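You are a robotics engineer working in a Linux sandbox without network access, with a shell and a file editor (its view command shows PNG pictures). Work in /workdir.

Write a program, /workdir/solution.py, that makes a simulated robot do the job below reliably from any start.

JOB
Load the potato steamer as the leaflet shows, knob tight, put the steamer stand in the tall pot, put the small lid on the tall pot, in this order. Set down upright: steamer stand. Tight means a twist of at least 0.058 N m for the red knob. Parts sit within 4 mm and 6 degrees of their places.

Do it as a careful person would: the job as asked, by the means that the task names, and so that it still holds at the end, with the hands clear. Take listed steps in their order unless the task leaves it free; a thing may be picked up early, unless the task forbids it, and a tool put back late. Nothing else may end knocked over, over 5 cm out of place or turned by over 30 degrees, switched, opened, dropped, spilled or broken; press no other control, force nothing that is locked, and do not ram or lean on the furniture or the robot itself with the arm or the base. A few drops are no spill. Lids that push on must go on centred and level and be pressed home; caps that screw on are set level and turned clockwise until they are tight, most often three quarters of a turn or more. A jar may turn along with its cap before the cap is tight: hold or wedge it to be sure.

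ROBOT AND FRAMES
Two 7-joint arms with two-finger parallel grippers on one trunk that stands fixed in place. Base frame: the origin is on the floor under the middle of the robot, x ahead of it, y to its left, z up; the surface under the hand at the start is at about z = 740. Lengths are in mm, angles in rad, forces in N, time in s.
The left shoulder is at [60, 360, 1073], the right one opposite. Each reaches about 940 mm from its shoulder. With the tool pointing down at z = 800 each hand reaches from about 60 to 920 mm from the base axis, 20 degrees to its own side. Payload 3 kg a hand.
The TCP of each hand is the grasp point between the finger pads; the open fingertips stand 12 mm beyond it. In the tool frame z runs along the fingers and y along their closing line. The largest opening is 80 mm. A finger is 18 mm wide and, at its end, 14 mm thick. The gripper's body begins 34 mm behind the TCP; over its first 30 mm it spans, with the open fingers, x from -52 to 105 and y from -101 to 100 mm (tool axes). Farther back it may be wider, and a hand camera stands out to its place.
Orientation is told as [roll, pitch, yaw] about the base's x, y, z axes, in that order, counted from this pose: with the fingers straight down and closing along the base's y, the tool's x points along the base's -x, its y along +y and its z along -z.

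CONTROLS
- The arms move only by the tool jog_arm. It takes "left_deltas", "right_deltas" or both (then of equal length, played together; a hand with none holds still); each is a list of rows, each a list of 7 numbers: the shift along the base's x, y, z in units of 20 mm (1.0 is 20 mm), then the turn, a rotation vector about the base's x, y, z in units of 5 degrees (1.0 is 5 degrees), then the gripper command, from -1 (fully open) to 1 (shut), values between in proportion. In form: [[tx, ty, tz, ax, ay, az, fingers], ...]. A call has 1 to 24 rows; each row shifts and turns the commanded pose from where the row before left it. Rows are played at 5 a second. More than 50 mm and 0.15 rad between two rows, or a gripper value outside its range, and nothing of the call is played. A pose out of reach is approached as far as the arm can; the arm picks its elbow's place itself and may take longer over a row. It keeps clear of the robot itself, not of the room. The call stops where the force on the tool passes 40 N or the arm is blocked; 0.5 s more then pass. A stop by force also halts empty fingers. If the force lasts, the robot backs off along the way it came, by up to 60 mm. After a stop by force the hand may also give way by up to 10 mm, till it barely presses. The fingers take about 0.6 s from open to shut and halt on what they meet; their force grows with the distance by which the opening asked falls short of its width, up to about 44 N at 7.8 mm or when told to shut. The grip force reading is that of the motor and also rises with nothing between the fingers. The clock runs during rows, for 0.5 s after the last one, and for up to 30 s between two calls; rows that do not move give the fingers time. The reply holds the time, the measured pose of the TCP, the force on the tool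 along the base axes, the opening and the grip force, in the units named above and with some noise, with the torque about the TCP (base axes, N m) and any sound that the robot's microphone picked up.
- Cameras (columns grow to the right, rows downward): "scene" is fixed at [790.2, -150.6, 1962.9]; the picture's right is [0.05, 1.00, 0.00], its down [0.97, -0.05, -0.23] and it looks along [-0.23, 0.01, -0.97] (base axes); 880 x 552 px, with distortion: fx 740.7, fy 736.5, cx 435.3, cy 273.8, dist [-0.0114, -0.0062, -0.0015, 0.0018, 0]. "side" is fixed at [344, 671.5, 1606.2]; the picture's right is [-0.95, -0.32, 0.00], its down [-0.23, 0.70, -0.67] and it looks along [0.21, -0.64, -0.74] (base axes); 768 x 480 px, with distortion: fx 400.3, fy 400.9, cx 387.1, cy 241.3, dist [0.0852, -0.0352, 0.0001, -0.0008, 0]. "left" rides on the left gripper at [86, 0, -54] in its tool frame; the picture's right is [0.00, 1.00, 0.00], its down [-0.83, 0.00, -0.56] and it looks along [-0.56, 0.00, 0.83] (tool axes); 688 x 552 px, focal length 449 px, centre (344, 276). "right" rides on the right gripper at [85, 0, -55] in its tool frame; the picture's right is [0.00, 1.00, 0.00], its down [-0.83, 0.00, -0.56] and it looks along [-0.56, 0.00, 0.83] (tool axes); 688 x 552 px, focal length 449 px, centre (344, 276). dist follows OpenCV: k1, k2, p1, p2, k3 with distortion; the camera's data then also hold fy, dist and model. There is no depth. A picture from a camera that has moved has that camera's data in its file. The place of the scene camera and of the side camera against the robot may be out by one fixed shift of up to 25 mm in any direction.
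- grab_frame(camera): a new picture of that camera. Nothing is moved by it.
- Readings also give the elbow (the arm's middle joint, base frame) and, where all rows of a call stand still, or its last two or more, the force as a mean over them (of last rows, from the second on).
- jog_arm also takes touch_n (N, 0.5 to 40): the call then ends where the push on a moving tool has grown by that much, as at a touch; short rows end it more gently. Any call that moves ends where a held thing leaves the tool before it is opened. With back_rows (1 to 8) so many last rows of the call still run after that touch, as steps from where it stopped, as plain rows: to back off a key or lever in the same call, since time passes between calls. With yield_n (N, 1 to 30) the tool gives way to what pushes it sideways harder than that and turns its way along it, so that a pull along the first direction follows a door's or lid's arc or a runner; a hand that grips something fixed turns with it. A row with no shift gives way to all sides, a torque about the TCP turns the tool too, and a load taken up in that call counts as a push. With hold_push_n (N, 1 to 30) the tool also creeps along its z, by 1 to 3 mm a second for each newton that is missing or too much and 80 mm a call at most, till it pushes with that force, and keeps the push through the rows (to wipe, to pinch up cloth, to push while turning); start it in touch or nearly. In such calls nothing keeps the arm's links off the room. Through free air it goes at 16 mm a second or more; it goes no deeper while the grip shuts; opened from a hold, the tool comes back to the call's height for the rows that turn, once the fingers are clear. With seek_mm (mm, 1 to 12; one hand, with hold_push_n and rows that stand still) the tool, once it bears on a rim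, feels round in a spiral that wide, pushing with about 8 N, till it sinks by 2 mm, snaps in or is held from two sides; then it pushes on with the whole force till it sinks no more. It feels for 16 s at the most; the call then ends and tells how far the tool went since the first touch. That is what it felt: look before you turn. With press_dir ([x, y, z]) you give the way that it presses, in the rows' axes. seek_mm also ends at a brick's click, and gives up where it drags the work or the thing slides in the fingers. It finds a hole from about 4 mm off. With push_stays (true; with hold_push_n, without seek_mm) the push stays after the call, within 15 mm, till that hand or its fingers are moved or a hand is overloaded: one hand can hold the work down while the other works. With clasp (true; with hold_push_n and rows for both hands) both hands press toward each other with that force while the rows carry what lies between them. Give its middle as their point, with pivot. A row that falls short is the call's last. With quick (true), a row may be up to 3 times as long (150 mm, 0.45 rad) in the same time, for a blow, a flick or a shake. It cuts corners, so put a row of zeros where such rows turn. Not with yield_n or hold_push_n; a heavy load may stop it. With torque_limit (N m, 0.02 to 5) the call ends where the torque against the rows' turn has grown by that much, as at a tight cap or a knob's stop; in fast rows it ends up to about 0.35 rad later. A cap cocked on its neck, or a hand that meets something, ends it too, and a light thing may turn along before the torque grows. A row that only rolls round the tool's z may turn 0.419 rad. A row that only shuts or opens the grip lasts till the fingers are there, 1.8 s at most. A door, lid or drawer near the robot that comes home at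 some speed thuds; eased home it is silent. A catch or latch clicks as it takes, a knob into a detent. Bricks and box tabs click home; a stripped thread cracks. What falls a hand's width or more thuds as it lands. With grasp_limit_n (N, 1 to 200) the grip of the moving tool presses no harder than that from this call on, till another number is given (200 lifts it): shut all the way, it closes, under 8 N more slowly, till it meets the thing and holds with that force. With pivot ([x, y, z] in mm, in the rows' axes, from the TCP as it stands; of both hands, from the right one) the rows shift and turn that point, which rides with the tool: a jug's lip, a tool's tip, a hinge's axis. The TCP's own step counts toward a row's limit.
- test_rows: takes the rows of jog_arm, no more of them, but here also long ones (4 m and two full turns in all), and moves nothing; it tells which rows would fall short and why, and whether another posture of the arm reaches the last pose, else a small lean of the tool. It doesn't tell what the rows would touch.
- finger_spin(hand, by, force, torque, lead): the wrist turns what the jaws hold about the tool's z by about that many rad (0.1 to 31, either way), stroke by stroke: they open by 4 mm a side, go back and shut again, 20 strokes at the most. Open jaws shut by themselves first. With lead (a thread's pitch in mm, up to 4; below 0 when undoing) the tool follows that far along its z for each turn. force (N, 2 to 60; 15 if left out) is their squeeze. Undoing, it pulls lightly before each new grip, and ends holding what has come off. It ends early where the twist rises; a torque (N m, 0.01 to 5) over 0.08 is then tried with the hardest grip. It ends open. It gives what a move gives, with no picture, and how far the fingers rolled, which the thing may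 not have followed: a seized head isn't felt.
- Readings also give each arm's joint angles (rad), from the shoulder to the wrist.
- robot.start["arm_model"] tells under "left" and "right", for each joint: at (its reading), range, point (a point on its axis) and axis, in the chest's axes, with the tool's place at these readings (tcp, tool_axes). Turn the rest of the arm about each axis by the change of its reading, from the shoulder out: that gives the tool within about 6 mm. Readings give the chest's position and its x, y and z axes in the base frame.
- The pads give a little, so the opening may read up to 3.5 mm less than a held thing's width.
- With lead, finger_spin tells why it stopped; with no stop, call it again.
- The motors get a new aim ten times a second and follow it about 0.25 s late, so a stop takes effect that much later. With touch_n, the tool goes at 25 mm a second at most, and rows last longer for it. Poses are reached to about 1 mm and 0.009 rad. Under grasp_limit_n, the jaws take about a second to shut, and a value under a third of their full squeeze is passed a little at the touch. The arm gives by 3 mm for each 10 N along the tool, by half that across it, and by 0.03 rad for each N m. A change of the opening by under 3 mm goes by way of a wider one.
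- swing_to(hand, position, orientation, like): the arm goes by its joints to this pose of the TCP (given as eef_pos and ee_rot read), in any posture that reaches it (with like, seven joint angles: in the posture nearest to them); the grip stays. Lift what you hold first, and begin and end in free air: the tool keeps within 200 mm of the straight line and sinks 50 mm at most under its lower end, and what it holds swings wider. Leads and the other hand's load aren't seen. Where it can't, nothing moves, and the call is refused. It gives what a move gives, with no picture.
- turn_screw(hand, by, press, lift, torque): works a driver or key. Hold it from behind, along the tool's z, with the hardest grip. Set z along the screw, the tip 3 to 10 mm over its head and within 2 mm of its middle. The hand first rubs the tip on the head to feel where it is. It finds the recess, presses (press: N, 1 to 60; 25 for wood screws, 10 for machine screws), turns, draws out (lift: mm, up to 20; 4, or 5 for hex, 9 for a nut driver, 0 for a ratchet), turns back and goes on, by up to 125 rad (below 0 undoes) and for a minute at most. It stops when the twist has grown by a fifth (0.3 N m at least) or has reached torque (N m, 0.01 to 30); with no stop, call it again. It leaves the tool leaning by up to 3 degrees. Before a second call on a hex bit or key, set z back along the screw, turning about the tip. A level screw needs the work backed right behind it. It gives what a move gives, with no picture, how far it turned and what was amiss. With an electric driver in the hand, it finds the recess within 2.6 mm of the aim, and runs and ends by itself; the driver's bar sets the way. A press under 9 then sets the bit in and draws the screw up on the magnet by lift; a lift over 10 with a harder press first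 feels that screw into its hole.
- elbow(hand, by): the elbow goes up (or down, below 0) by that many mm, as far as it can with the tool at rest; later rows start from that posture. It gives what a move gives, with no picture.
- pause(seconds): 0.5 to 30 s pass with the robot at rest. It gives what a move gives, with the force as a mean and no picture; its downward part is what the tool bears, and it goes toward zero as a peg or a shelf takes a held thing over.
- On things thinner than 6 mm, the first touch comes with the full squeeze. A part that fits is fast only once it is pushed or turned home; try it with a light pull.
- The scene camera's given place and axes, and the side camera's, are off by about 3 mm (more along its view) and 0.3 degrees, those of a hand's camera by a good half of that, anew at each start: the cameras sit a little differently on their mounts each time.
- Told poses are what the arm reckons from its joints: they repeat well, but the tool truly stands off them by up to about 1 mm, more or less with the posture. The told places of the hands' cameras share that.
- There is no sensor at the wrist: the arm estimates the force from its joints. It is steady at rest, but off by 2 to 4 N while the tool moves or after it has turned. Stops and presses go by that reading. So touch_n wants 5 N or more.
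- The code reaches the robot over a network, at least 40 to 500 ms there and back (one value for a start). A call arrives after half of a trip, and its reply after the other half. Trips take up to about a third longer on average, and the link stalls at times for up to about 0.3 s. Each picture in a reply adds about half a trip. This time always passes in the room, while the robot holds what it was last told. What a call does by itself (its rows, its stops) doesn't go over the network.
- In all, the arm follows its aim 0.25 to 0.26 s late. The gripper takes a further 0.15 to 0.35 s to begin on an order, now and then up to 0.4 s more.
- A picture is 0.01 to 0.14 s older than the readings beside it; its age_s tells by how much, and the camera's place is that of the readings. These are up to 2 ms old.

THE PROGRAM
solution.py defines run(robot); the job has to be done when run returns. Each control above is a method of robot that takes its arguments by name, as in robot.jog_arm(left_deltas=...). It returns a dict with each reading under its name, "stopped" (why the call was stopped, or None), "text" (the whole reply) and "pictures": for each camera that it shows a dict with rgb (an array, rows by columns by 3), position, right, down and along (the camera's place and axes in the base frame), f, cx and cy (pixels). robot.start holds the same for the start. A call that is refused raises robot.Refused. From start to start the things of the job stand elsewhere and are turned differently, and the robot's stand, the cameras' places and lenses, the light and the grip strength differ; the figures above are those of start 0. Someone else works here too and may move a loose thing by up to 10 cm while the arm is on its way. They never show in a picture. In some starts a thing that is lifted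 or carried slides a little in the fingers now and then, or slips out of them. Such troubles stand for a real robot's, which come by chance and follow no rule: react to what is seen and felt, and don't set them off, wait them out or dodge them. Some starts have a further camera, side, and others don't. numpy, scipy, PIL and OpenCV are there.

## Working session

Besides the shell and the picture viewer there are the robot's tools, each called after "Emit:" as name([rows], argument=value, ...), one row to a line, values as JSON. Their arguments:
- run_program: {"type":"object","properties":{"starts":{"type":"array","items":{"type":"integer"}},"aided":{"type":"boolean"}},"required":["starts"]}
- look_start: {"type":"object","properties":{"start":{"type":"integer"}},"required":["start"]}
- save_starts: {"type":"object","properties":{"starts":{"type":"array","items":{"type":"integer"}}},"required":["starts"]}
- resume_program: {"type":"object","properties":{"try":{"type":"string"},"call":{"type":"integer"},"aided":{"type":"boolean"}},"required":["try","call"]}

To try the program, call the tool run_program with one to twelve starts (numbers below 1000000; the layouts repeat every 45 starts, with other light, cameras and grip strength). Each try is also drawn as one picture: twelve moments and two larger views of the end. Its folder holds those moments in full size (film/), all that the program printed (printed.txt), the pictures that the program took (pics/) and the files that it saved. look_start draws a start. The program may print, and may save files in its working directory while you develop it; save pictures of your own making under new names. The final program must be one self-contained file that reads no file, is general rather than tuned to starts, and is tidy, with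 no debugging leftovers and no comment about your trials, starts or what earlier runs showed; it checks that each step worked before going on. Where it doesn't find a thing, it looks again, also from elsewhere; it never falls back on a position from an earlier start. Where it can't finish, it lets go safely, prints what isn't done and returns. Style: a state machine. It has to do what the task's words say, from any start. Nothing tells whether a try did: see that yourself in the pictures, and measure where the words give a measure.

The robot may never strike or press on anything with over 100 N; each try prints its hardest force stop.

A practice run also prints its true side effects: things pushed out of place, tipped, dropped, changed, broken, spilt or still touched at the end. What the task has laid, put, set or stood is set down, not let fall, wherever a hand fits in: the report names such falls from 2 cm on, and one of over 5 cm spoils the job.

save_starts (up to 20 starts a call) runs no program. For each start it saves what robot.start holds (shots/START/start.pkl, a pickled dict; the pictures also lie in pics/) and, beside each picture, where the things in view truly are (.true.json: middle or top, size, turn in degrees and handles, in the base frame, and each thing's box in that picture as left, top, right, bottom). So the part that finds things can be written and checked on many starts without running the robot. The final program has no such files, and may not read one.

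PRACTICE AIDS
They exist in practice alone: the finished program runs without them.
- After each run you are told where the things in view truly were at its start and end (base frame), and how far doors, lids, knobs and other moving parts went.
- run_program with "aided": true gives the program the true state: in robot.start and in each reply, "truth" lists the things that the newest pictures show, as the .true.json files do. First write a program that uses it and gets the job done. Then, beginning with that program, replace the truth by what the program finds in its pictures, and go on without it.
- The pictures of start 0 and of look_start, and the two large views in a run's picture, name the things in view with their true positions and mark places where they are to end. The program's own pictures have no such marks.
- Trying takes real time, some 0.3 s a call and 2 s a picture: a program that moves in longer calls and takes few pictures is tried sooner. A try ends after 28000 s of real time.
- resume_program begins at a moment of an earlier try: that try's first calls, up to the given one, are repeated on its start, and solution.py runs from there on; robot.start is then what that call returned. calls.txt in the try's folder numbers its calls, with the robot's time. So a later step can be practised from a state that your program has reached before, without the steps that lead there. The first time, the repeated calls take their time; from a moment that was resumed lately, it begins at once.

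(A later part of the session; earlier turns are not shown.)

```bash
cd /workdir && sed -n 430,820p dev/p4_job.py; cat dev/p9_resume.py
```

```text
    def thread_plate(self):
        scene, arms, hand = self.scene, self.arms, self.hand
        for _ in range(3):
            lookout = pose_at(at_height(scene.stand.place, 1130), 12, self.plan.leave[5], CAMERA_PLACE)
            arms.travel(hand, within_reach(hand, lookout), PLATE_CARRY_Z)
            view = arms.look(hand)
            self.measure_held_plate(view)
            self.confirm_stand(view)
            yaw = self.held.carried_by(UP, tool_axes(self.plan.leave)).yaw
            if scene.tiers:
                yaw += wrap(scene.stand.yaw + self.plate_twist() - yaw, 120)
            foot = tier_foot(scene.tiers + 1)
            seated = self.held.pose_to_be(scene.stand.place + foot * UP, yaw, self.plan.leave[5])
            short = max(scene.stand.place[2] + ROD_TOP - ROD_ROOM - seated[2], -2)
            arms.move({hand: [raised(seated, ROD_TOP - foot + 50), raised(seated, ROD_TOP - foot + 12)]})
            arms.move({hand: [raised(seated, ROD_TOP - foot + 5)]})
            arms.feel(hand, raised(seated, short), stride=5)
            if arms.pose(hand)[2] < seated[2] + max(short, 0) + 3:
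                self.let_go()
                if scene.tiers == 1:
                    self.lowest_plate = replace(scene.stand)
                scene.tiers += 1
                scene.empty_cups = list(CUP_ANGLES)
                return State.INSPECT_STAND
            arms.move({hand: [at_z(arms.pose(hand), TRAVEL_Z)]}, 10)
        raise Setback("the plate does not go down the rod")

    def align_plate(self):
        seats = [self.cup_spot(angle).point for angle in CUP_ANGLES]
        potatoes = [(x, y, 13, z + 12, 0) for x, y, z in seats]
        hub = replace(self.hub_spot(self.scene.tiers), opening=HUB_WIDTH + 8, rims=potatoes)
        return self.nudge(self.plan_transfer(hub, hub, PLATE_TILTS, twist=self.plate_twist(), period=1000), HUB_WIDTH)

    # ---------------------------------------------------------------- potatoes

    def cup_spot(self, angle):
        """The potato is let go a little over its seat, so that the fingertips stay off the plate."""
        scene = self.scene
        foot = scene.stand.place + tier_foot(scene.tiers) * UP
        seat = foot + (CUP_SEAT + 0.5) * UP + CUP_CIRCLE * heading(scene.stand.yaw + angle)
        return Spot(seat, POTATO_DEPTH, POTATO_OPENING, scene.posts(), floor=foot[2] + PLATE_DISC + 1)

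    def potato_spot(self, potato, tiers=None):
        return Spot(potato.place, POTATO_DEPTH, POTATO_OPENING, self.scene.posts(potato, tiers=tiers), potato.rims)

    def plan_potato(self, potato, planner):
        return cheapest(planner(self.potato_spot(potato), self.cup_spot(angle), POTATO_TILTS)
                        for angle in self.scene.empty_cups)

    def take_potato(self):
        """Those that a tall stack would make hard to reach go first."""
        def ease_later(potato):
            spot = self.potato_spot(potato, TIERS)
            return -min(spot.costs(hand, tilt, YAWS).min() for hand, tilt in product(HANDS, POTATO_TILTS))

        scene = self.scene
        potatoes = sorted(scene.potatoes[:self.potatoes_left()], key=ease_later)
        easiest = first_of(potatoes[::-1], "potato")
        potato = next((one for one in potatoes if self.plan_potato(one, self.plan_transfer).cost < AWKWARD), easiest)
        plan_for = partial(self.plan_potato, planner=self.plan_tight_grip)
        find = self.on_ground(partial(find_potatoes, least=0.45), POTATO_MIDDLE)
        self.take(potato, "potato", plan_for, find, 70, 2 * POTATO_RADIUS, POTATO_FORCE)
        scene.potatoes = [other for other in scene.potatoes if other is not potato]
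        return State.SEAT_POTATO

    def seat_potato(self):
        scene, leave = self.scene, self.plan.leave
        angle = min(scene.empty_cups, key=lambda angle: apart(self.cup_spot(angle).point, leave))
        lookout = pose_at(at_height(leave, max(TRAVEL_Z, leave[2] + 120)), max(leave[4], 0), leave[5])
        self.arms.travel(self.hand, within_reach(self.hand, lookout))
        view = self.arms.look(self.hand)
        view.hide(drum(view.tcp, 19, (-10, 20), view.tool))
        self.confirm_stand(view)
        pose = self.cup_spot(angle).pose(*leave[4:])
        self.arms.move({self.hand: [at_z(pose, TRAVEL_Z - 10), raised(pose, 30)]})
        if self.lower(pose, 12, 0) > 5:
            raise Setback("the potato met something over its cup")
        self.let_go()
        scene.empty_cups.remove(angle)
        return State.INSPECT_STAND

    def centre_potato(self):
        angle, potato = self.stray
        cup = self.cup_spot(angle)
        source = replace(cup, point=at_height(potato.place, max(potato.place[2], cup.point[2])))
        return self.nudge(self.plan_transfer(source, cup, POTATO_TILTS, period=1000), 2 * POTATO_RADIUS)

    # -------------------------------------------------------------------- knob

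    def knob_spot(self, knob, tiers=None):
        return Spot(knob.place, KNOB_DEPTH, KNOB_OPENING, self.scene.posts(knob, tiers=tiers), knob.rims)

    def rod_spot(self, stand_place, height):
        """The knob's place on the rod, that high over where it is tight."""
        middle = stand_place + (tier_foot(TIERS + 1) + height + KNOB_MIDDLE) * UP
        return Spot(middle, KNOB_DEPTH, KNOB_OPENING, self.scene.posts(self.scene.stand, self.scene.pot))

    def plan_knob(self, knob):
        return self.plan_transfer(self.knob_spot(knob, TIERS), self.rod_spot(self.scene.stand.place, KNOB_TRAVEL), (0,))

    def better_knob_place(self):
        """Where a plate has made room for a knob that is hard to grip from above, if anywhere."""
        cost = self.plan_knob(self.scene.knob).cost if self.scene.knob and self.free_places else 0
        if cost < 4:
            return None
        aside = min(self.free_places, key=lambda knob: self.plan_knob(knob).cost)
        return aside if self.plan_knob(aside).cost < cost - 2 else None

    def pick_up_knob(self, plan_for):
        self.knob_moved = True
        self.take(self.scene.knob, "knob", plan_for, self.on_ground(find_knobs, KNOB_MIDDLE), 70, KNOB_WIDTH)
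        self.scene.knob = None

    def move_knob(self, plan_for):
        self.pick_up_knob(plan_for)
        leave = self.plan.leave
        self.arms.travel(self.hand, raised(leave, 60))
        self.lower(leave, 15, 3)
        self.let_go()
        self.scene.knob = Thing(leave[:3] + KNOB_DEPTH * tool_axes(leave)[:, 2])

    def free_knob(self):
        aside = self.knob_spot(self.better_knob_place())
        self.move_knob(lambda knob: self.plan_tight_grip(self.knob_spot(knob), aside, KNOB_TILTS))
        return State.INSPECT_STAND

    def inspect_knob(self):
        """A knob that has been put down or has fallen may not be upright."""
        place = self.scene.knob.place
        self.use("left" if place[1] > 0 else "right")
        view = self.look_at(place, 280, 0)
        self.scene.knob = first_of(find_knobs(view, place, 40), "knob")
        self.knob_top = knob_top(view, self.scene.knob.place)
        if self.knob_top[2] < 0.5 and self.may_touch_up("knob", 8):
            return State.RIGHT_KNOB
        self.knob_moved = False
        return self.next_step()

    def plan_tipping(self, knob, top=UP):
        spot = self.knob_spot(knob)
        return cheapest(self.plan_transfer(spot, spot, [tilt], lean=lean, top=top) for tilt, lean in KNOB_TIPPINGS)

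    def right_knob(self):
        """Tip the knob by most of a right angle; if the hand has no room for that, first lay it elsewhere."""
        def plan_for(knob):
            tipping = self.plan_tipping(knob, self.knob_top)
            carrying = self.plan_transfer(self.knob_spot(knob), self.knob_spot(aside), KNOB_TILTS, twist=60, period=180)
            return tipping if tipping.cost < carrying.cost + 6 else carrying

        aside = min(self.free_places + [self.scene.knob],
                    key=lambda knob: self.plan_tipping(knob).cost + self.plan_knob(knob).cost)
        self.move_knob(plan_for)
        return State.INSPECT_KNOB

    def take_knob(self):
        self.pick_up_knob(self.plan_knob)
        return State.SET_KNOB

    def stroke_yaw(self):
        """The yaw from which the wrist has a whole clockwise stroke before it."""
        return bearing(self.hand, self.scene.stand.place) + SIDE[self.hand] * SPIN_MIDDLE + STROKE / 2

    def knob_height(self, view):
        """Height of the middle of the knob that is between the upright fingers."""
        sightings = [knob for depth in (6, 12, 0) for knob in find_knobs(view, view.tcp - depth * UP, 25)]
        sight = first_of(sightings, "knob").place - view.eye
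        outline = view.eye[2] + sight[2] * apart(view.tcp, view.eye) / np.linalg.norm(sight[:2])
        return outline + KNOB_MIDDLE - KNOB_OUTLINE_MIDDLE

    def set_knob(self):
        """Set the knob down, and hop round a little while it lands on the rod's top."""
        scene, arms, hand = self.scene, self.arms, self.hand
        yaw = self.stroke_yaw()
        arms.travel(hand, raised(self.rod_spot(scene.stand.place, KNOB_TRAVEL).pose(0, yaw), 70))
        view = arms.look(hand)
        in_hand = np.array([self.held.place[0], 0, view.tcp[2] - self.knob_height(view)])
        view.hide(drum(view.tcp, 17, (-8, in_hand[2] + KNOB_MIDDLE), view.tool))
        self.confirm_stand(view)
        for aside in KNOB_SEARCH:
            pose = pose_at(self.rod_spot(scene.stand.place, KNOB_TRAVEL).point, 0, yaw, in_hand + (*aside, 0))
            arms.move({hand: [raised(pose, 18)]})
            arms.move({hand: [raised(pose, 12)]})
            if not arms.feel(hand, raised(pose, -7), 6, 2):
                break
            if abs(arms.pose(hand)[2] - pose[2]) < 3.5:
                self.press(FIRM_PRESS)
                scene.knob_set, self.knob_turned = True, 0.0
                return State.TIGHTEN_KNOB
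            arms.move({hand: [raised(arms.pose(hand), 6)]}, 2)
        raise Setback("the knob does not go onto the rod")

    def press(self, depth):
        """Grip hard and hold the stand down on the table, so that it neither rocks nor rises."""
        self.arms.play({self.hand: [self.arms.row(self.hand, -depth / 3 * UP)] * 3}, grasp_limit_n=FULL_FORCE)

    def turn_knob(self, angle, rows):
        """Turn clockwise, and follow the thread down."""
        self.knob_turned += angle
        step = angle / rows
        self.arms.play({self.hand: [self.arms.row(self.hand, -THREAD_PITCH * step / 360 * UP, -step * UP)] * rows})

    def turning_spot(self, stand_place):
        return self.rod_spot(stand_place, max(KNOB_TRAVEL - THREAD_PITCH * self.knob_turned / 360, 0) - 2)

    def plan_turning(self, stand):
        return self.plan_transfer(self.turning_spot(stand.place), self.turning_spot(stand.place), (0,))

    def grip_knob_anew(self, press):
        """Open, wind the wrist back, and grip the knob softly about the rod's axis."""
        scene, arms, hand = self.scene, self.arms, self.hand
        arms.let_go(hand, KNOB_OPENING)
        self.confirm_stand(arms.look(hand))
        here = arms.pose(hand)
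        axis = scene.stand.place if apart(here, scene.stand.place) > 1.2 else at_height(here, TABLE_Z)
        change = self.turning_spot(axis).pose(0, self.stroke_yaw()) - here
        arms.play({hand: [arms.row(hand, change[:3] / 13, change[5] / 13 * UP)] * 13})
        arms.grip(hand, KNOB_WIDTH, SOFT_FORCE)
        self.press(press)

    def snug_knob(self):
        """Turn slowly until the stand has to follow the knob, and let go. Gives the twist that this took."""
        scene, arms, hand = self.scene, self.arms, self.hand
        self.confirm_stand(arms.look(hand))
        yaw, twists = scene.stand.yaw, []
        for _ in range(int(STROKE / SNUG_STEP)):
            self.turn_knob(SNUG_STEP, 12)
            twist = arms.twist(hand)
            view = arms.look(hand)
            self.confirm_stand(view)
            if yaw - scene.stand.yaw > SNUG_STEP / 5:
                twists.append(twist)
            yaw = scene.stand.yaw
            if len(twists) == 2:
                if self.knob_height(view) > self.rod_spot(scene.stand.place, 3).point[2]:
                    raise Setback("the knob jams before it is down")
                self.press(LIGHT_PRESS)
                arms.let_go(hand, KNOB_OPENING)
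                return np.mean(twists) - arms.twist(hand)
        return 0.0

    def tighten_knob(self):
        """Run the knob down in whole strokes, and turn the rest of the way too slowly to shake the potatoes."""
        if not self.arms.held_width[self.hand]:
            self.take(self.scene.stand, "stand", self.plan_turning, find_full_stand, 80, KNOB_WIDTH, SOFT_FORCE)
        while self.knob_turned + STROKE < 360 * KNOB_TRAVEL / THREAD_PITCH:
            self.grip_knob_anew(FIRM_PRESS)
            self.turn_knob(STROKE, 24)
        for press in np.linspace(LIGHT_PRESS, FIRM_PRESS, 5):
            self.grip_knob_anew(press)
            twist = self.snug_knob()
            if twist > 1.5 * TIGHT_TORQUE:
                print(f"The knob is tight, with a twist of about {twist:.2f} N m.")
                self.knob_tight = True
                self.let_go()
                return State.INSPECT_STAND
        raise Setback("the knob does not get tight")

    # ----------------------------------------------------------- stand and lid

    def pot_floor(self):
        return at_height(self.scene.pot.place, TABLE_Z + POT_FLOOR)

    def lift_stand(self, goal_for):
        """Grip the knob softly, so that the stand can come to the fingers, then hard, and lift it just clear."""
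        def plan_for(stand):
            source, target = self.rod_spot(stand.place, -3), self.rod_spot(goal_for(stand), -3)
            return self.plan_transfer(source, target, STAND_TILTS, ["right"])

        self.take(self.scene.stand, "stand", plan_for, find_full_stand, 80, KNOB_WIDTH, SOFT_FORCE)
        self.arms.grip("right", KNOB_WIDTH)
        self.arms.move({"right": [raised(self.plan.take, 8)]}, 2)

    def set_stand_down(self):
        self.arms.feel("right", raised(self.plan.leave, -3), 10, 5)
        if self.arms.pose("right")[2] > self.plan.leave[2] + 15:
            raise Setback("the stand met something on its way into the pot")
        self.let_go()
        self.scene.stand.place = self.pot_floor()
        return State.INSPECT_POT

    def look_at_pot(self):
        self.use("right")
        return self.look_at(self.scene.pot.place + POT_TOP * UP, 270, 0)

    def take_stand(self):
        self.scene.pot = first_of(find_pot(self.look_at_pot(), self.scene.pot.place, 20), "pot")
        self.lift_stand(lambda stand: self.pot_floor())
        return State.LOWER_STAND

    def lower_stand(self):
        self.arms.travel("right", at_z(self.plan.leave, STAND_CARRY_Z), STAND_CARRY_Z, STAND_STRIDE)
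        self.watch_pot()
        self.arms.move({"right": [at_z(self.plan.leave, STAND_CARRY_Z - 10)]})
        return self.set_stand_down()

    def watch_pot(self):
        """The load hides the pot from the hand that bears it, so the other hand looks."""
        scene, arms = self.scene, self.arms
        rim = scene.pot.place + POT_TOP * UP
        arms.travel("left", within_reach("left", pose_at(rim, -12, -75, CAMERA_PLACE + 600 * CAMERA_AXES[2])))
        view = arms.look("left")
        self.park("left")
        view.hide(drum(arms.pose("right")[:3], PLATE_RADIUS, (-135, 0)))
        first_of(find_pot(view, scene.pot.place, 8), "pot")

    def inspect_pot(self):
        scene, view = self.scene, self.look_at_pot()
        scene.pot = first_of(find_pot(view, scene.pot.place, 20), "pot")
        scene.stand = first_of(find_full_stand(view, self.pot_floor(), 22), "stand")
        off = apart(scene.stand.place, scene.pot.place) > STAND_TOLERANCE or scene.stand.slant > 5
        if off and self.may_touch_up("stand"):
            return State.CENTRE_STAND
        self.stand_in_pot = True
        return State.TAKE_LID

    def centre_stand(self):
        shift = self.pot_floor() - self.scene.stand.place
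        self.lift_stand(lambda stand: stand.place + shift)
        self.arms.move({"right": [raised(self.plan.leave, 8)]}, 2)
        return self.set_stand_down()

    def lid_spot(self, foot):
        return Spot(foot + LID_KNOB_MIDDLE * UP, 3, 62, self.scene.posts(self.scene.lid))

    def lid_seat(self):
        return at_height(self.scene.pot.place, TABLE_Z + POT_TOP - LID_SINK)

    def plan_lid(self, lid):
        source = self.lid_spot(lid.place + LID_KNOB_MIDDLE * (lid.axes[:, 2] - UP))
        return self.plan_transfer(source, self.lid_spot(self.lid_seat()), (0, 10, -10, 20, -20), ["right"])

    def take_lid(self):
        self.take(self.scene.lid, "lid", self.plan_lid, find_lid, 130, LID_KNOB_WIDTH)
        return State.SET_LID

    def set_lid(self):
        scene, arms = self.scene, self.arms
        arms.travel("right", raised(self.plan.leave, 100), LID_CARRY_Z, 30)
        view = arms.look("right")
        view.hide(drum(view.tcp, 22, (-8, 28), view.tool))
        scene.pot = first_of(find_pot(view, scene.pot.place, 12), "pot")
        if self.lower(self.lid_spot(self.lid_seat()).pose(*self.plan.leave[4:]), 20, 5) > 15:
            raise Setback("the lid met something over the pot")
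        self.let_go(LID_CARRY_Z)
        scene.lid.place = self.lid_seat()
        return State.INSPECT_LID

    def inspect_lid(self):
        scene = self.scene
        scene.lid = first_of(find_lid(self.look_at_pot(), self.lid_seat(), 30), "lid")
        off = np.linalg.norm(scene.lid.place - self.lid_seat()) > LID_TOLERANCE or scene.lid.slant > 3
        if off and self.may_touch_up("lid"):
            return State.TAKE_LID
        self.lid_on = True
        return State.FINISH

    # ------------------------------------------------------------------ ending

    def recover(self):
        arms, hand = self.arms, self.hand
        self.use(hand)
        if arms.held_width[hand] and self.knob_tight == self.scene.knob_set:
            height = max(PLATE_CARRY_Z, STAND_CARRY_Z * self.knob_tight)
            arms.travel(hand, raised(self.plan.take, 60), height, 25)
            self.lower(self.plan.take, 40, 3)
        opening = arms.opening[hand] or min(arms.gap(hand) + 18, WIDE_OPEN)
        arms.let_go(hand, opening, np.clip(arms.pose(hand)[2] + 60, TRAVEL_Z, LID_CARRY_Z))
        self.park(hand)
        return State.SURVEY

    def give_up(self):
        if self.arms.held_width[self.hand]:
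            self.arms.feel(self.hand, at_z(self.arms.pose(self.hand), TABLE_Z), stride=5)
            self.let_go()

    def finish(self):
        undone = {f"{TIERS - self.scene.tiers} plate(s) not on the stand": self.scene.tiers < TIERS,
                  f"{self.potatoes_left()} potato(es) not loaded": self.potatoes_left(),
                  "knob not tight": not self.knob_tight, "stand not in the pot": not self.stand_in_pot,
                  "lid not on the pot": not self.lid_on}
        left = [text for text, so in undone.items() if so]
        print(f"Not done: {', '.join(left)}." if left else "The steamer is loaded and in the pot, and the lid is on.")
        for hand in HANDS:
            self.park(hand)


def run(robot):
    Job(robot).run()
import base64
_run0=run
def run(robot):
    global RESUME
    RESUME=min((pickle.loads(base64.b64decode(a)) for a in [b'gASVORUAAAAAAAB9lCiMBXN0YXRllIwJRlJFRV9LTk9ClIwFY2FsbHOUTXoBjAFulEtGjAF0lEdAhQzMzMzMzYwDam9ilH2UKIwFc2NlbmWUjAFAlIwFU2NlbmWUfZQojAVzdGFuZJRoCYwFVGhpbmeUfZQojAVwbGFjZZSMFm51bXB5Ll9jb3JlLm11bHRpYXJyYXmUjAxfcmVjb25zdHJ1Y3SUk5SMBW51bXB5lIwHbmRhcnJheZSTlEsAhZRDAWKUh5RSlChLAUsDhZRoE4wFZHR5cGWUk5SMAmY4lImIh5RSlChLA4wBPJROTk5K/////0r/////SwB0lGKJQxgmM0OQybaFQCBXut7Cs05AAAAAAAAgh0CUdJRijAVzY29yZZRoEIwGc2NhbGFylJOUaByMAmY0lImIh5RSlChLA2ggTk5OSv////9K/////0sAdJRiQwQQ71Y/lIaUUpSMBGF4ZXOUaBJoFUsAhZRoF4eUUpQoSwFLA0sDhpRoH4lDSFxOhZzaLt8/jFbA0dXx67/yfi+ofhZAv6CstFbG8es/qs0MetIu3z8WMowKlcBvv1LUnegesG0/EZV0JMrqVz+mqXP+7//vP5R0lGKMA2V5ZZRoEmgVSwCFlGgXh5RSlChLAUsDhZRoH4lDGHAW3uM1roVAa43TTbH3TkDjMpj+h16QQJR0lGKMBHJpbXOUKXWHlIwEa25vYpRoCWgNfZQoaA9oEmgVSwCFlGgXh5RSlChLAUsDhZRoH4lDGGjYYUSSioRAJ1FwMBDCYUAAAAAAAKSHQJR0lGJoJEdADNK9Zai8BGguaBJoFUsAhZRoF4eUUpQoSwFLA0sDhpRoH4lDSAAAAAAAAPA/AAAAAAAAAAAAAAAAAAAAAAAAAAAAAAAAAAAAAAAA8D8AAAAAAAAAAAAAAAAAAAAAAAAAAAAAAAAAAAAAAADwP5R0lGJoNWgSaBVLAIWUaBeHlFKUKEsBSwOFlGgfiUMYYOukv8bhgkB8q8tmu4hWQLLaKpx21ZJAlHSUYmg8KXWHlIwDcG90lGgJaA19lChoD2gSaBVLAIWUaBeHlFKUKEsBSwOFlGgfiUMY91F0ONr8hEDA3MAglOl4wPbPjOCpH4dAlHSUYmgkaCZoKUMErsPyP5SGlFKUaC5oEmgVSwCFlGgXh5RSlChLAUsDSwOGlGgfiUNIaNctMHkA7b9UmDd3LQzbvwAAAAAAAAAAVJg3dy0M2z9o1y0weQDtvwAAAAAAAAAAAAAAAAAAAAAAAAAAAAAAAAAAAAAAAPA/lHSUYmg1aBJoFUsAhZRoF4eUUpQoSwFLA4WUaB+JQxjag2uxjGGAQLDb25xAxnXAQrjgug4Gk0CUdJRiaDwpdYeUjANsaWSUaAloDX2UKGgPaBJoFUsAhZRoF4eUUpQoSwFLA4WUaB+JQxh+SZ+9Jp+JQG2NYF5NVGHAwQR//aYah0CUdJRiaCRoJmgpQwSGbXNAlIaUUpRoLmgSaBVLAIWUaBeHlF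KUKEsBSwNLA4aUaB+JQ0jXQqNZafnvP3pcqGU1bqS/Rv+d0osscL+SVz8VLXCkP0peOVBp+e8/WDw/Qzsebz8XaVOPjRRvPwVGuS0yMXC//CcFheD/7z+UdJRiaDVoEmgVSwCFlGgXh5RSlChLAUsDhZRoH4lDGDo0PNzpY4BAb/v1X0cZWcAoJt5KpAGTQJR0lGJoPCl1h5SMBnBsYXRlc5RdlIwIcG90YXRvZXOUXZSMCmVtcHR5X2N1cHOUXZSMBXRpZXJzlEsDjAhrbm9iX3NldJSJjARiYWNrlGgmaB9DCLjlPApi8opAlIaUUpSMBm1pZGRsZZRoJmgfQwgHQEbKe/NNQJSGlFKUjAR3YWxslGgmaB9DCGBuYBDK1IDAlIaUUpR1h5SMBGhhbmSUjARsZWZ0lIwEcGxhbpRoCYwEUGxhbpR9lCiMBGNvc3SUaCZoH0MIHjoDiogO1j+UhpRSlGiYaJmMBHRha2WUaBJoFUsAhZRoF4eUUpQoSwFLBoWUaB+JQzDfdOqHFJiDQMYplGiqoW5AAAAAAADwh0AAAAAAAAAAAAAAAAAAAAAAAAAAAAAAAACUdJRijAVsZWF2ZZRoEmgVSwCFlGgXh5RSlChLAUsGhZRoH4lDMB7+XhlHs4VAgskfkzbCTkDsj3KrN5GMQAAAAAAAAAAAAAAAAAAAAAAAAAAAAAAAAJR0lGKMB29wZW5pbmeUR0BHAAAAAAAAdYeUjARoZWxklGgJaA19lChoD2gSaBVLAIWUaBeHlFKUKEsBSwOFlGgfiUMYghfw37Xo6T8I+EgXQsThPy/iwBG/MB1AlHSUYmgkRz/tcspgVRllaC5oEmgVSwCFlGgXh5RSlChLAUsDSwOGlGgfiUNIkfUjyeX/779Bj/0gRmJwv5Dk8FFyk2i/k9Pv9UpicL+V1gk57//vPwAAAAAAAJC78Fpqb2WTaD8AqdmRbCrpPlcsFZD2/++/lHSUYmg1Tmg8KXWHlIwMZmFpbGVkX3BsYW5zlF2UaAlom32UKGidaKBomGiZaKFopGioaKtor0dARwAAAAAAAHWHlGGMC2ZyZWVfcGxhY2VzlF2UKGgJaA19lChoD2gSaBVLAIWUaBeHlFKUKEsBSwOFlGgfiUMYLTr2t+rKgkCIvi1oPVtwQGgz1LmBtodAlHSUYmgkRwAAAAAAAAAAaC5oEmgVSwCFlGgXh5RSlChLAUsDSwOGlGgfiUNIAAAAAAAA8D8AAAAAAAAAAAAAAAAAAAAAAAAAAAAAAAAAAAAAAADwPwAAAAAAAAAAAAAAAAAAAAAAAAAAAAAAAAAAAAAAAPA/lHSUYmg1Tmg8KXWHlGgJaA19lChoD2gSaBVLAIWUaBeHlFKUKEsBSwOFlGgfiUMYGaQFmEjDgkBMnUwrSdFsQGgz1LmBtodAlHSUYmgkRwAAAAAAAAAAaC5oEmgVSwCFlGgXh5RSlChLAUsDSwOGlGgfiUNIAAAAAAAA8D8AAAAAAAAAAAAAAAAAAAAAAAAAAAAAAAAAAAAAAADwPwAAAAAAAAAAAAAAAAAAAAAAAAAAAAAAAAAAAAAAAPA/lHSUYmg1Tmg8KXWHlGgJaA19lChoD2gSaBVLAIWUaBeHlFKUKEsBSwOFlGgfiUMYsi7rwP+eg0BiWGu0cKluQGgz1LmBtodAlHSUYmgkRwAAAAAAAAAAaC5oEmgVSwCFlGgXh5RSlChLAUsDSwOGlGgfiUNIAAAAAAAA8D8AAAAAAAAAAAAAAAAAAAAAAAAAAAAAAAAAAAAAAADwPwAAAAAAAAAAAAAAAAAAAAAAAAAAAAAAAAAAAAAAAPA/lHSUYmg1Tmg8KXWHlGgJaA19lChoD2gSaBVLAIWUaBeHlFKUKEsBSwOFlGgfiUMYhJThWgA9iEADHdU8KpJ0QKaJgKEWrodAlHSUYmgkRwAAAAAAAAAAaC5oEmgVSwCFlGgXh5RSlChLAUsDSwOGlGgfiUNIAAAAAAAA8D8AAAAAAAAAAAAAAAAAAAAAAAAAAAAAAAAAAAAAAADwPwAAAAAAAAAAAAAAAAAAAAAAAAAAAAAAAAAAAAAAAPA/lHSUYmg1Tmg8KXWHlGgJaA19lChoD2gSaBVLAIWUaBeHlFKUKEsBSwOFlGgfiUMYtb41idPDh0DoqgyIKd5yQKaJgKEWrodAlHSUYmgkRwAAAAAAAAAAaC5oEmgVSwCFlGgXh5RSlChLAUsDSwOGlGgfiUNIAAAAAAAA8D8AAAAAAAAAAAAAAAAAAAAAAAAAAAAAAAAAAAAAAADwPwAAAAAAAAAAAAAAAAAAAAAAAAAAAAAAAAAAAAAAAPA/lHSUYmg1Tmg8KXWHlGgJaA19lChoD2gSaBVLAIWUaBeHlFKUKEsBSwOFlGgfiU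MYfYiiZTW9iEAtg/g/SOZyQKaJgKEWrodAlHSUYmgkRwAAAAAAAAAAaC5oEmgVSwCFlGgXh5RSlChLAUsDSwOGlGgfiUNIAAAAAAAA8D8AAAAAAAAAAAAAAAAAAAAAAAAAAAAAAAAAAAAAAADwPwAAAAAAAAAAAAAAAAAAAAAAAAAAAAAAAAAAAAAAAPA/lHSUYmg1Tmg8KXWHlGgJaA19lChoD2gSaBVLAIWUaBeHlFKUKEsBSwOFlGgfiUMY/lVT/FA7gkBXvoCUuC58QF/1XW5CtIdAlHSUYmgkRwAAAAAAAAAAaC5oEmgVSwCFlGgXh5RSlChLAUsDSwOGlGgfiUNIAAAAAAAA8D8AAAAAAAAAAAAAAAAAAAAAAAAAAAAAAAAAAAAAAADwPwAAAAAAAAAAAAAAAAAAAAAAAAAAAAAAAAAAAAAAAPA/lHSUYmg1Tmg8KXWHlGgJaA19lChoD2gSaBVLAIWUaBeHlFKUKEsBSwOFlGgfiUMYNaYa/0DCgUC2JO7Xl3p6QF/1XW5CtIdAlHSUYmgkRwAAAAAAAAAAaC5oEmgVSwCFlGgXh5RSlChLAUsDSwOGlGgfiUNIAAAAAAAA8D8AAAAAAAAAAAAAAAAAAAAAAAAAAAAAAAAAAAAAAADwPwAAAAAAAAAAAAAAAAAAAAAAAAAAAAAAAAAAAAAAAPA/lHSUYmg1Tmg8KXWHlGgJaA19lChoD2gSaBVLAIWUaBeHlFKUKEsBSwOFlGgfiUMYqc/qT6K7gkBRdQ+D+IJ6QF/1XW5CtIdAlHSUYmgkRwAAAAAAAAAAaC5oEmgVSwCFlGgXh5RSlChLAUsDSwOGlGgfiUNIAAAAAAAA8D8AAAAAAAAAAAAAAAAAAAAAAAAAAAAAAAAAAAAAAADwPwAAAAAAAAAAAAAAAAAAAAAAAAAAAAAAAAAAAAAAAPA/lHSUYmg1Tmg8KXWHlGWMBXN0cmF5lGgmaB9DCAAAAAAAAF5AlIaUUpRoCWgNfZQoaA9oEmgVSwCFlGgXh5RSlChLAUsDhZRoH4lDGAC7gnHqT4RAnQA+4CliTUDsj3KrN5WJQJR0lGJoJGgmaB9DCAAAAIBYNes/lIaUUpRoLmgSaBVLAIWUaBeHlFKUKEsBSwNLA4aUaB+JQ0gAAAAAAADwPwAAAAAAAAAAAAAAAAAAAAAAAAAAAAAAAAAAAAAAAPA/AAAAAAAAAAAAAAAAAAAAAAAAAAAAAAAAAAAAAAAA8D+UdJRiaDVoEmgVSwCFlGgXh5RSlChLAUsDhZRoH4lDGMqaFk8ptYVASridZQQsUECYLIG1s2GQQJR0lGJoPCl1h5SGlIwMbG93ZXN0X3BsYXRllGgJaA19lChoD2gSaBVLAIWUaBeHlFKUKEsBSwOFlGgfiUMYtGBa20uwhUC8t5Mu4LxOQOyPcqs3IYdAlHSUYmgkaCZoKUME+shoP5SGlFKUaC5oEmgVSwCFlGgXh5RSlChLAUsDSwOGlGgfiUNIqxQT57jz3j+ghiShQALsvwAAAAAAAAAAoIYkoUAC7D+rFBPnuPPePwAAAAAAAAAAAAAAAAAAAAAAAAAAAAAAAAAAAAAAAPA/lHSUYmg1aBJoFUsAhZRoF4eUUpQoSwFLA4WUaB+JQxjevxCucbWFQOx2+eM10U9AUTiINJubkUCUdJRiaDwpdYeUjAR3b29klH2UKGiZRz/cKPXCj1wpjAVyaWdodJRHP98li/JYvyV1jAhwYWRfZml0c5R9lChomV2UKGgSaBVLAIWUaBeHlFKUKEsBSwaFlGgfiUMw9Ku2a8cy6r+oVhNoll7/v8A0j1be1fY/AAAAAAAAAAAAAAAAAAAAAGv7ASSwTw5AlHSUYmgSaBVLAIWUaBeHlFKUKEsBSwaFlGgfiUMwGsQNuxoC5b9mFGgWpuwAwDEddf55G/w/AAAAAAAAAAAAAAAAAAAAAHkcl4Cyyg1AlHSUYmgSaBVLAIWUaBeHlFKUKEsBSwaFlGgfiUMwqeb3IgaH7b/mz1+kA0MBwCJ5njm3d/c/AAAAAAAAAAAAAAAAAAAAAMN4rykFzxFAlHSUYmgSaBVLAIWUaBeHlFKUKEsBSwaFlGgfiUMwmEgnUsOj37993eiW6+kAwOuHyehDufY/AAAAAAAAAAAAAAAAAAAAAAJmxxldKQxAlHSUYmVqegEAAF2UKGgSaBVLAIWUaBeHlFKUKEsBSwaFlGgfiUMwjU3i4sgx0z9+1TrATDbwP0vvCVrnAPk/AAAAAAAAAAAAAAAAAAAAALKNdqRzQey/lHSUYmgSaBVLAIWUaBeHlFKUKEsBSwaFlGgfiUMws8qUXCEl1D8hbR5z8uDrPxDCngPfSfs/AAAAAAAAAAAAAAAAAAAAAJhQOQc5B+i/lH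SUYmgSaBVLAIWUaBeHlFKUKEsBSwaFlGgfiUMwD+O6cRwe4T/IitrmObzoP5Ep68RBwv4/AAAAAAAAAAAAAAAAAAAAANrWyjAPPPC/lHSUYmgSaBVLAIWUaBeHlFKUKEsBSwaFlGgfiUMwMppv+Rx14D8ztxrHGAzoPxR4+rMbjPw/AAAAAAAAAAAAAAAAAAAAAOP319lksOq/lHSUYmV1jApjYWxpYnJhdGVklIiMCGtub2JfdG9wlGgSaBVLAIWUaBeHlFKUKEsBSwOFlGgfiUMYAAAAAAAAAAAAAAAAAAAAAAAAAAAAAPA/lHSUYowLa25vYl90dXJuZWSURwAAAAAAAAAAjAprbm9iX21vdmVklIiMCmtub2JfdGlnaHSUiYwMc3RhbmRfaW5fcG90lImMBmxpZF9vbpSJjAhzZXRiYWNrc5SMC2NvbGxlY3Rpb25zlIwHQ291bnRlcpSTlH2UKEsDSwCJiXSUSwFzhZRSlIwJdG91Y2hfdXBzlGq/AQAAfZQojAZwb3RhdG+UKEsBSwaJiXSUhpRLAWrGAQAAKEsCSwSJiXSUhpRLAXWFlFKUdYwEYXJtc5R9lChor32UKGiZR0BUAAAAAAAAanoBAABHQFQAAAAAAAB1jApoZWxkX3dpZHRolH2UKGiZRwAAAAAAAAAAanoBAABHAAAAAAAAAAB1jAxjYW1lcmFfZXJyb3KUfZQoaJloEmgVSwCFlGgXh5RSlChLAUsGhZRoH4lDMAc4YhNxmue/8nio1kjrAMDx1hbIyib3PzovydyuGeU/O2j4yZ3H/z/yi0xSMQ0OQJR0lGJqegEAAGgSaBVLAIWUaBeHlFKUKEsBSwaFlGgfiUMwjP+5p62H2j/0e/wslk7qPxKdzFv96vs/xRuhkDv0CUAz2N4DnPnoP8pCJz/seOu/lHSUYnV1dS4=']),key=lambda s:abs(s['t']-robot.start['t']))
    _run0(robot)
```

```bash
cd /workdir && ls shots | sort -n | tr '\n' ' '; echo; cat lib.py | head -60; ls shots/1 shots/1/pics 2>/dev/null; ls runs | awk -F_start '{print $2%45}' | sort -n | uniq -c | awk '{printf "%s:%s ",$2,$1}'; df -h . | tail -1
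```

```text
0 1 2 3 4 5 6 7 8 9 10 11 12 13 14 15 16 17 18 19 20 21 22 23 24 25 26 27 28 29 
import pickle,json,glob,numpy as np,cv2,os
def load(s): return pickle.load(open(f'/workdir/shots/{s}/start.pkl','rb'))
def truth(s):
    out=[]
    for f in sorted(glob.glob(f'/workdir/shots/{s}/pics/*.true.json')):
        for t in json.load(open(f))['things']:
            if not any(t['name']==o['name'] and t['centre']==o['centre'] for o in out): out.append(t)
    return out
def save(n,im): cv2.imwrite(f'/workdir/v/{n}.png',im[...,::-1] if im.ndim==3 else im)
def grid(ims,nc):
    h=max(i.shape[0] for i in ims);w=max(i.shape[1] for i in ims)
    nr=-(-len(ims)//nc);o=np.zeros((nr*h,nc*w,3),np.uint8)
    for k,i in enumerate(ims):
        if i.ndim==2:i=np.dstack([i]*3)
        o[k//nc*h:k//nc*h+i.shape[0],k%nc*w:k%nc*w+i.shape[1]]=i
    return o
def pics(run):
    fs=sorted(glob.glob(f'/workdir/runs/{run}'+('' if '_' in run else '*')+'/p[0-9]*.pkl'))
    return [dict(pickle.load(open(f,'rb')),file=f) for f in fs]
def proj(p,X):
    d=np.asarray(X,float)-p['position']; z=d@p['along']
    return np.stack([p['cx']+p['f']*(d@p['right'])/z,p['cy']+p.get('fy',p['f'])*(d@p['down'])/z],-1)
def plane(p,o,ex,ey,half,res):
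    a=np.arange(-half,half+1e-6,res); U,V=np.meshgrid(a,a)
    uv=proj(p,np.array(o,float)+U[...,None]*np.array(ex)+V[...,None]*np.array(ey)).astype(np.float32)
    return cv2.remap(p['rgb'],uv[...,0],uv[...,1],cv2.INTER_CUBIC)
def ruled(im,half,res,st=10):
    im=im.copy();o=im.copy()
    for a in np.arange(-(half//st)*st,half+1,st):
        k=int(round((a+half)/res)); c=(0,255,0) if a%(5*st)==0 else (0,200,255)
        cv2.line(o,(k,0),(k,9999),c,1);cv2.line(o,(0,k),(9999,k),c,1)
        cv2.putText(im,str(int(a)),(k+1,10),0,.33,(255,0,255));cv2.putText(im,str(int(a)),(0,k-1),0,.33,(255,0,255))
    return cv2.addWeighted(im,.75,o,.25,0)
shots/1:
pics
start.pkl

shots/1/pics:
000_left.json
000_left.png
000_left.true.json
000_right.json
000_right.png
000_right.true.json
000_scene.json
000_scene.png
000_scene.true.json
000_side.json
000_side.png
000_side.true.json
0:5 1:10 2:7 3:5 4:4 5:3 6:3 7:7 8:3 9:3 10:7 11:2 12:4 13:3 14:3 15:5 16:5 17:2 18:3 19:2 20:6 21:2 22:4 23:2 24:2 25:4 26:3 27:4 28:2 29:2 30:1 31:1 32:1 33:1 34:1 35:1 36:1 37:1 38:1 39:1 40:1 41:1 42:1 43:1 44:1 /dev/vda        252G   11G   71G  13% /
```

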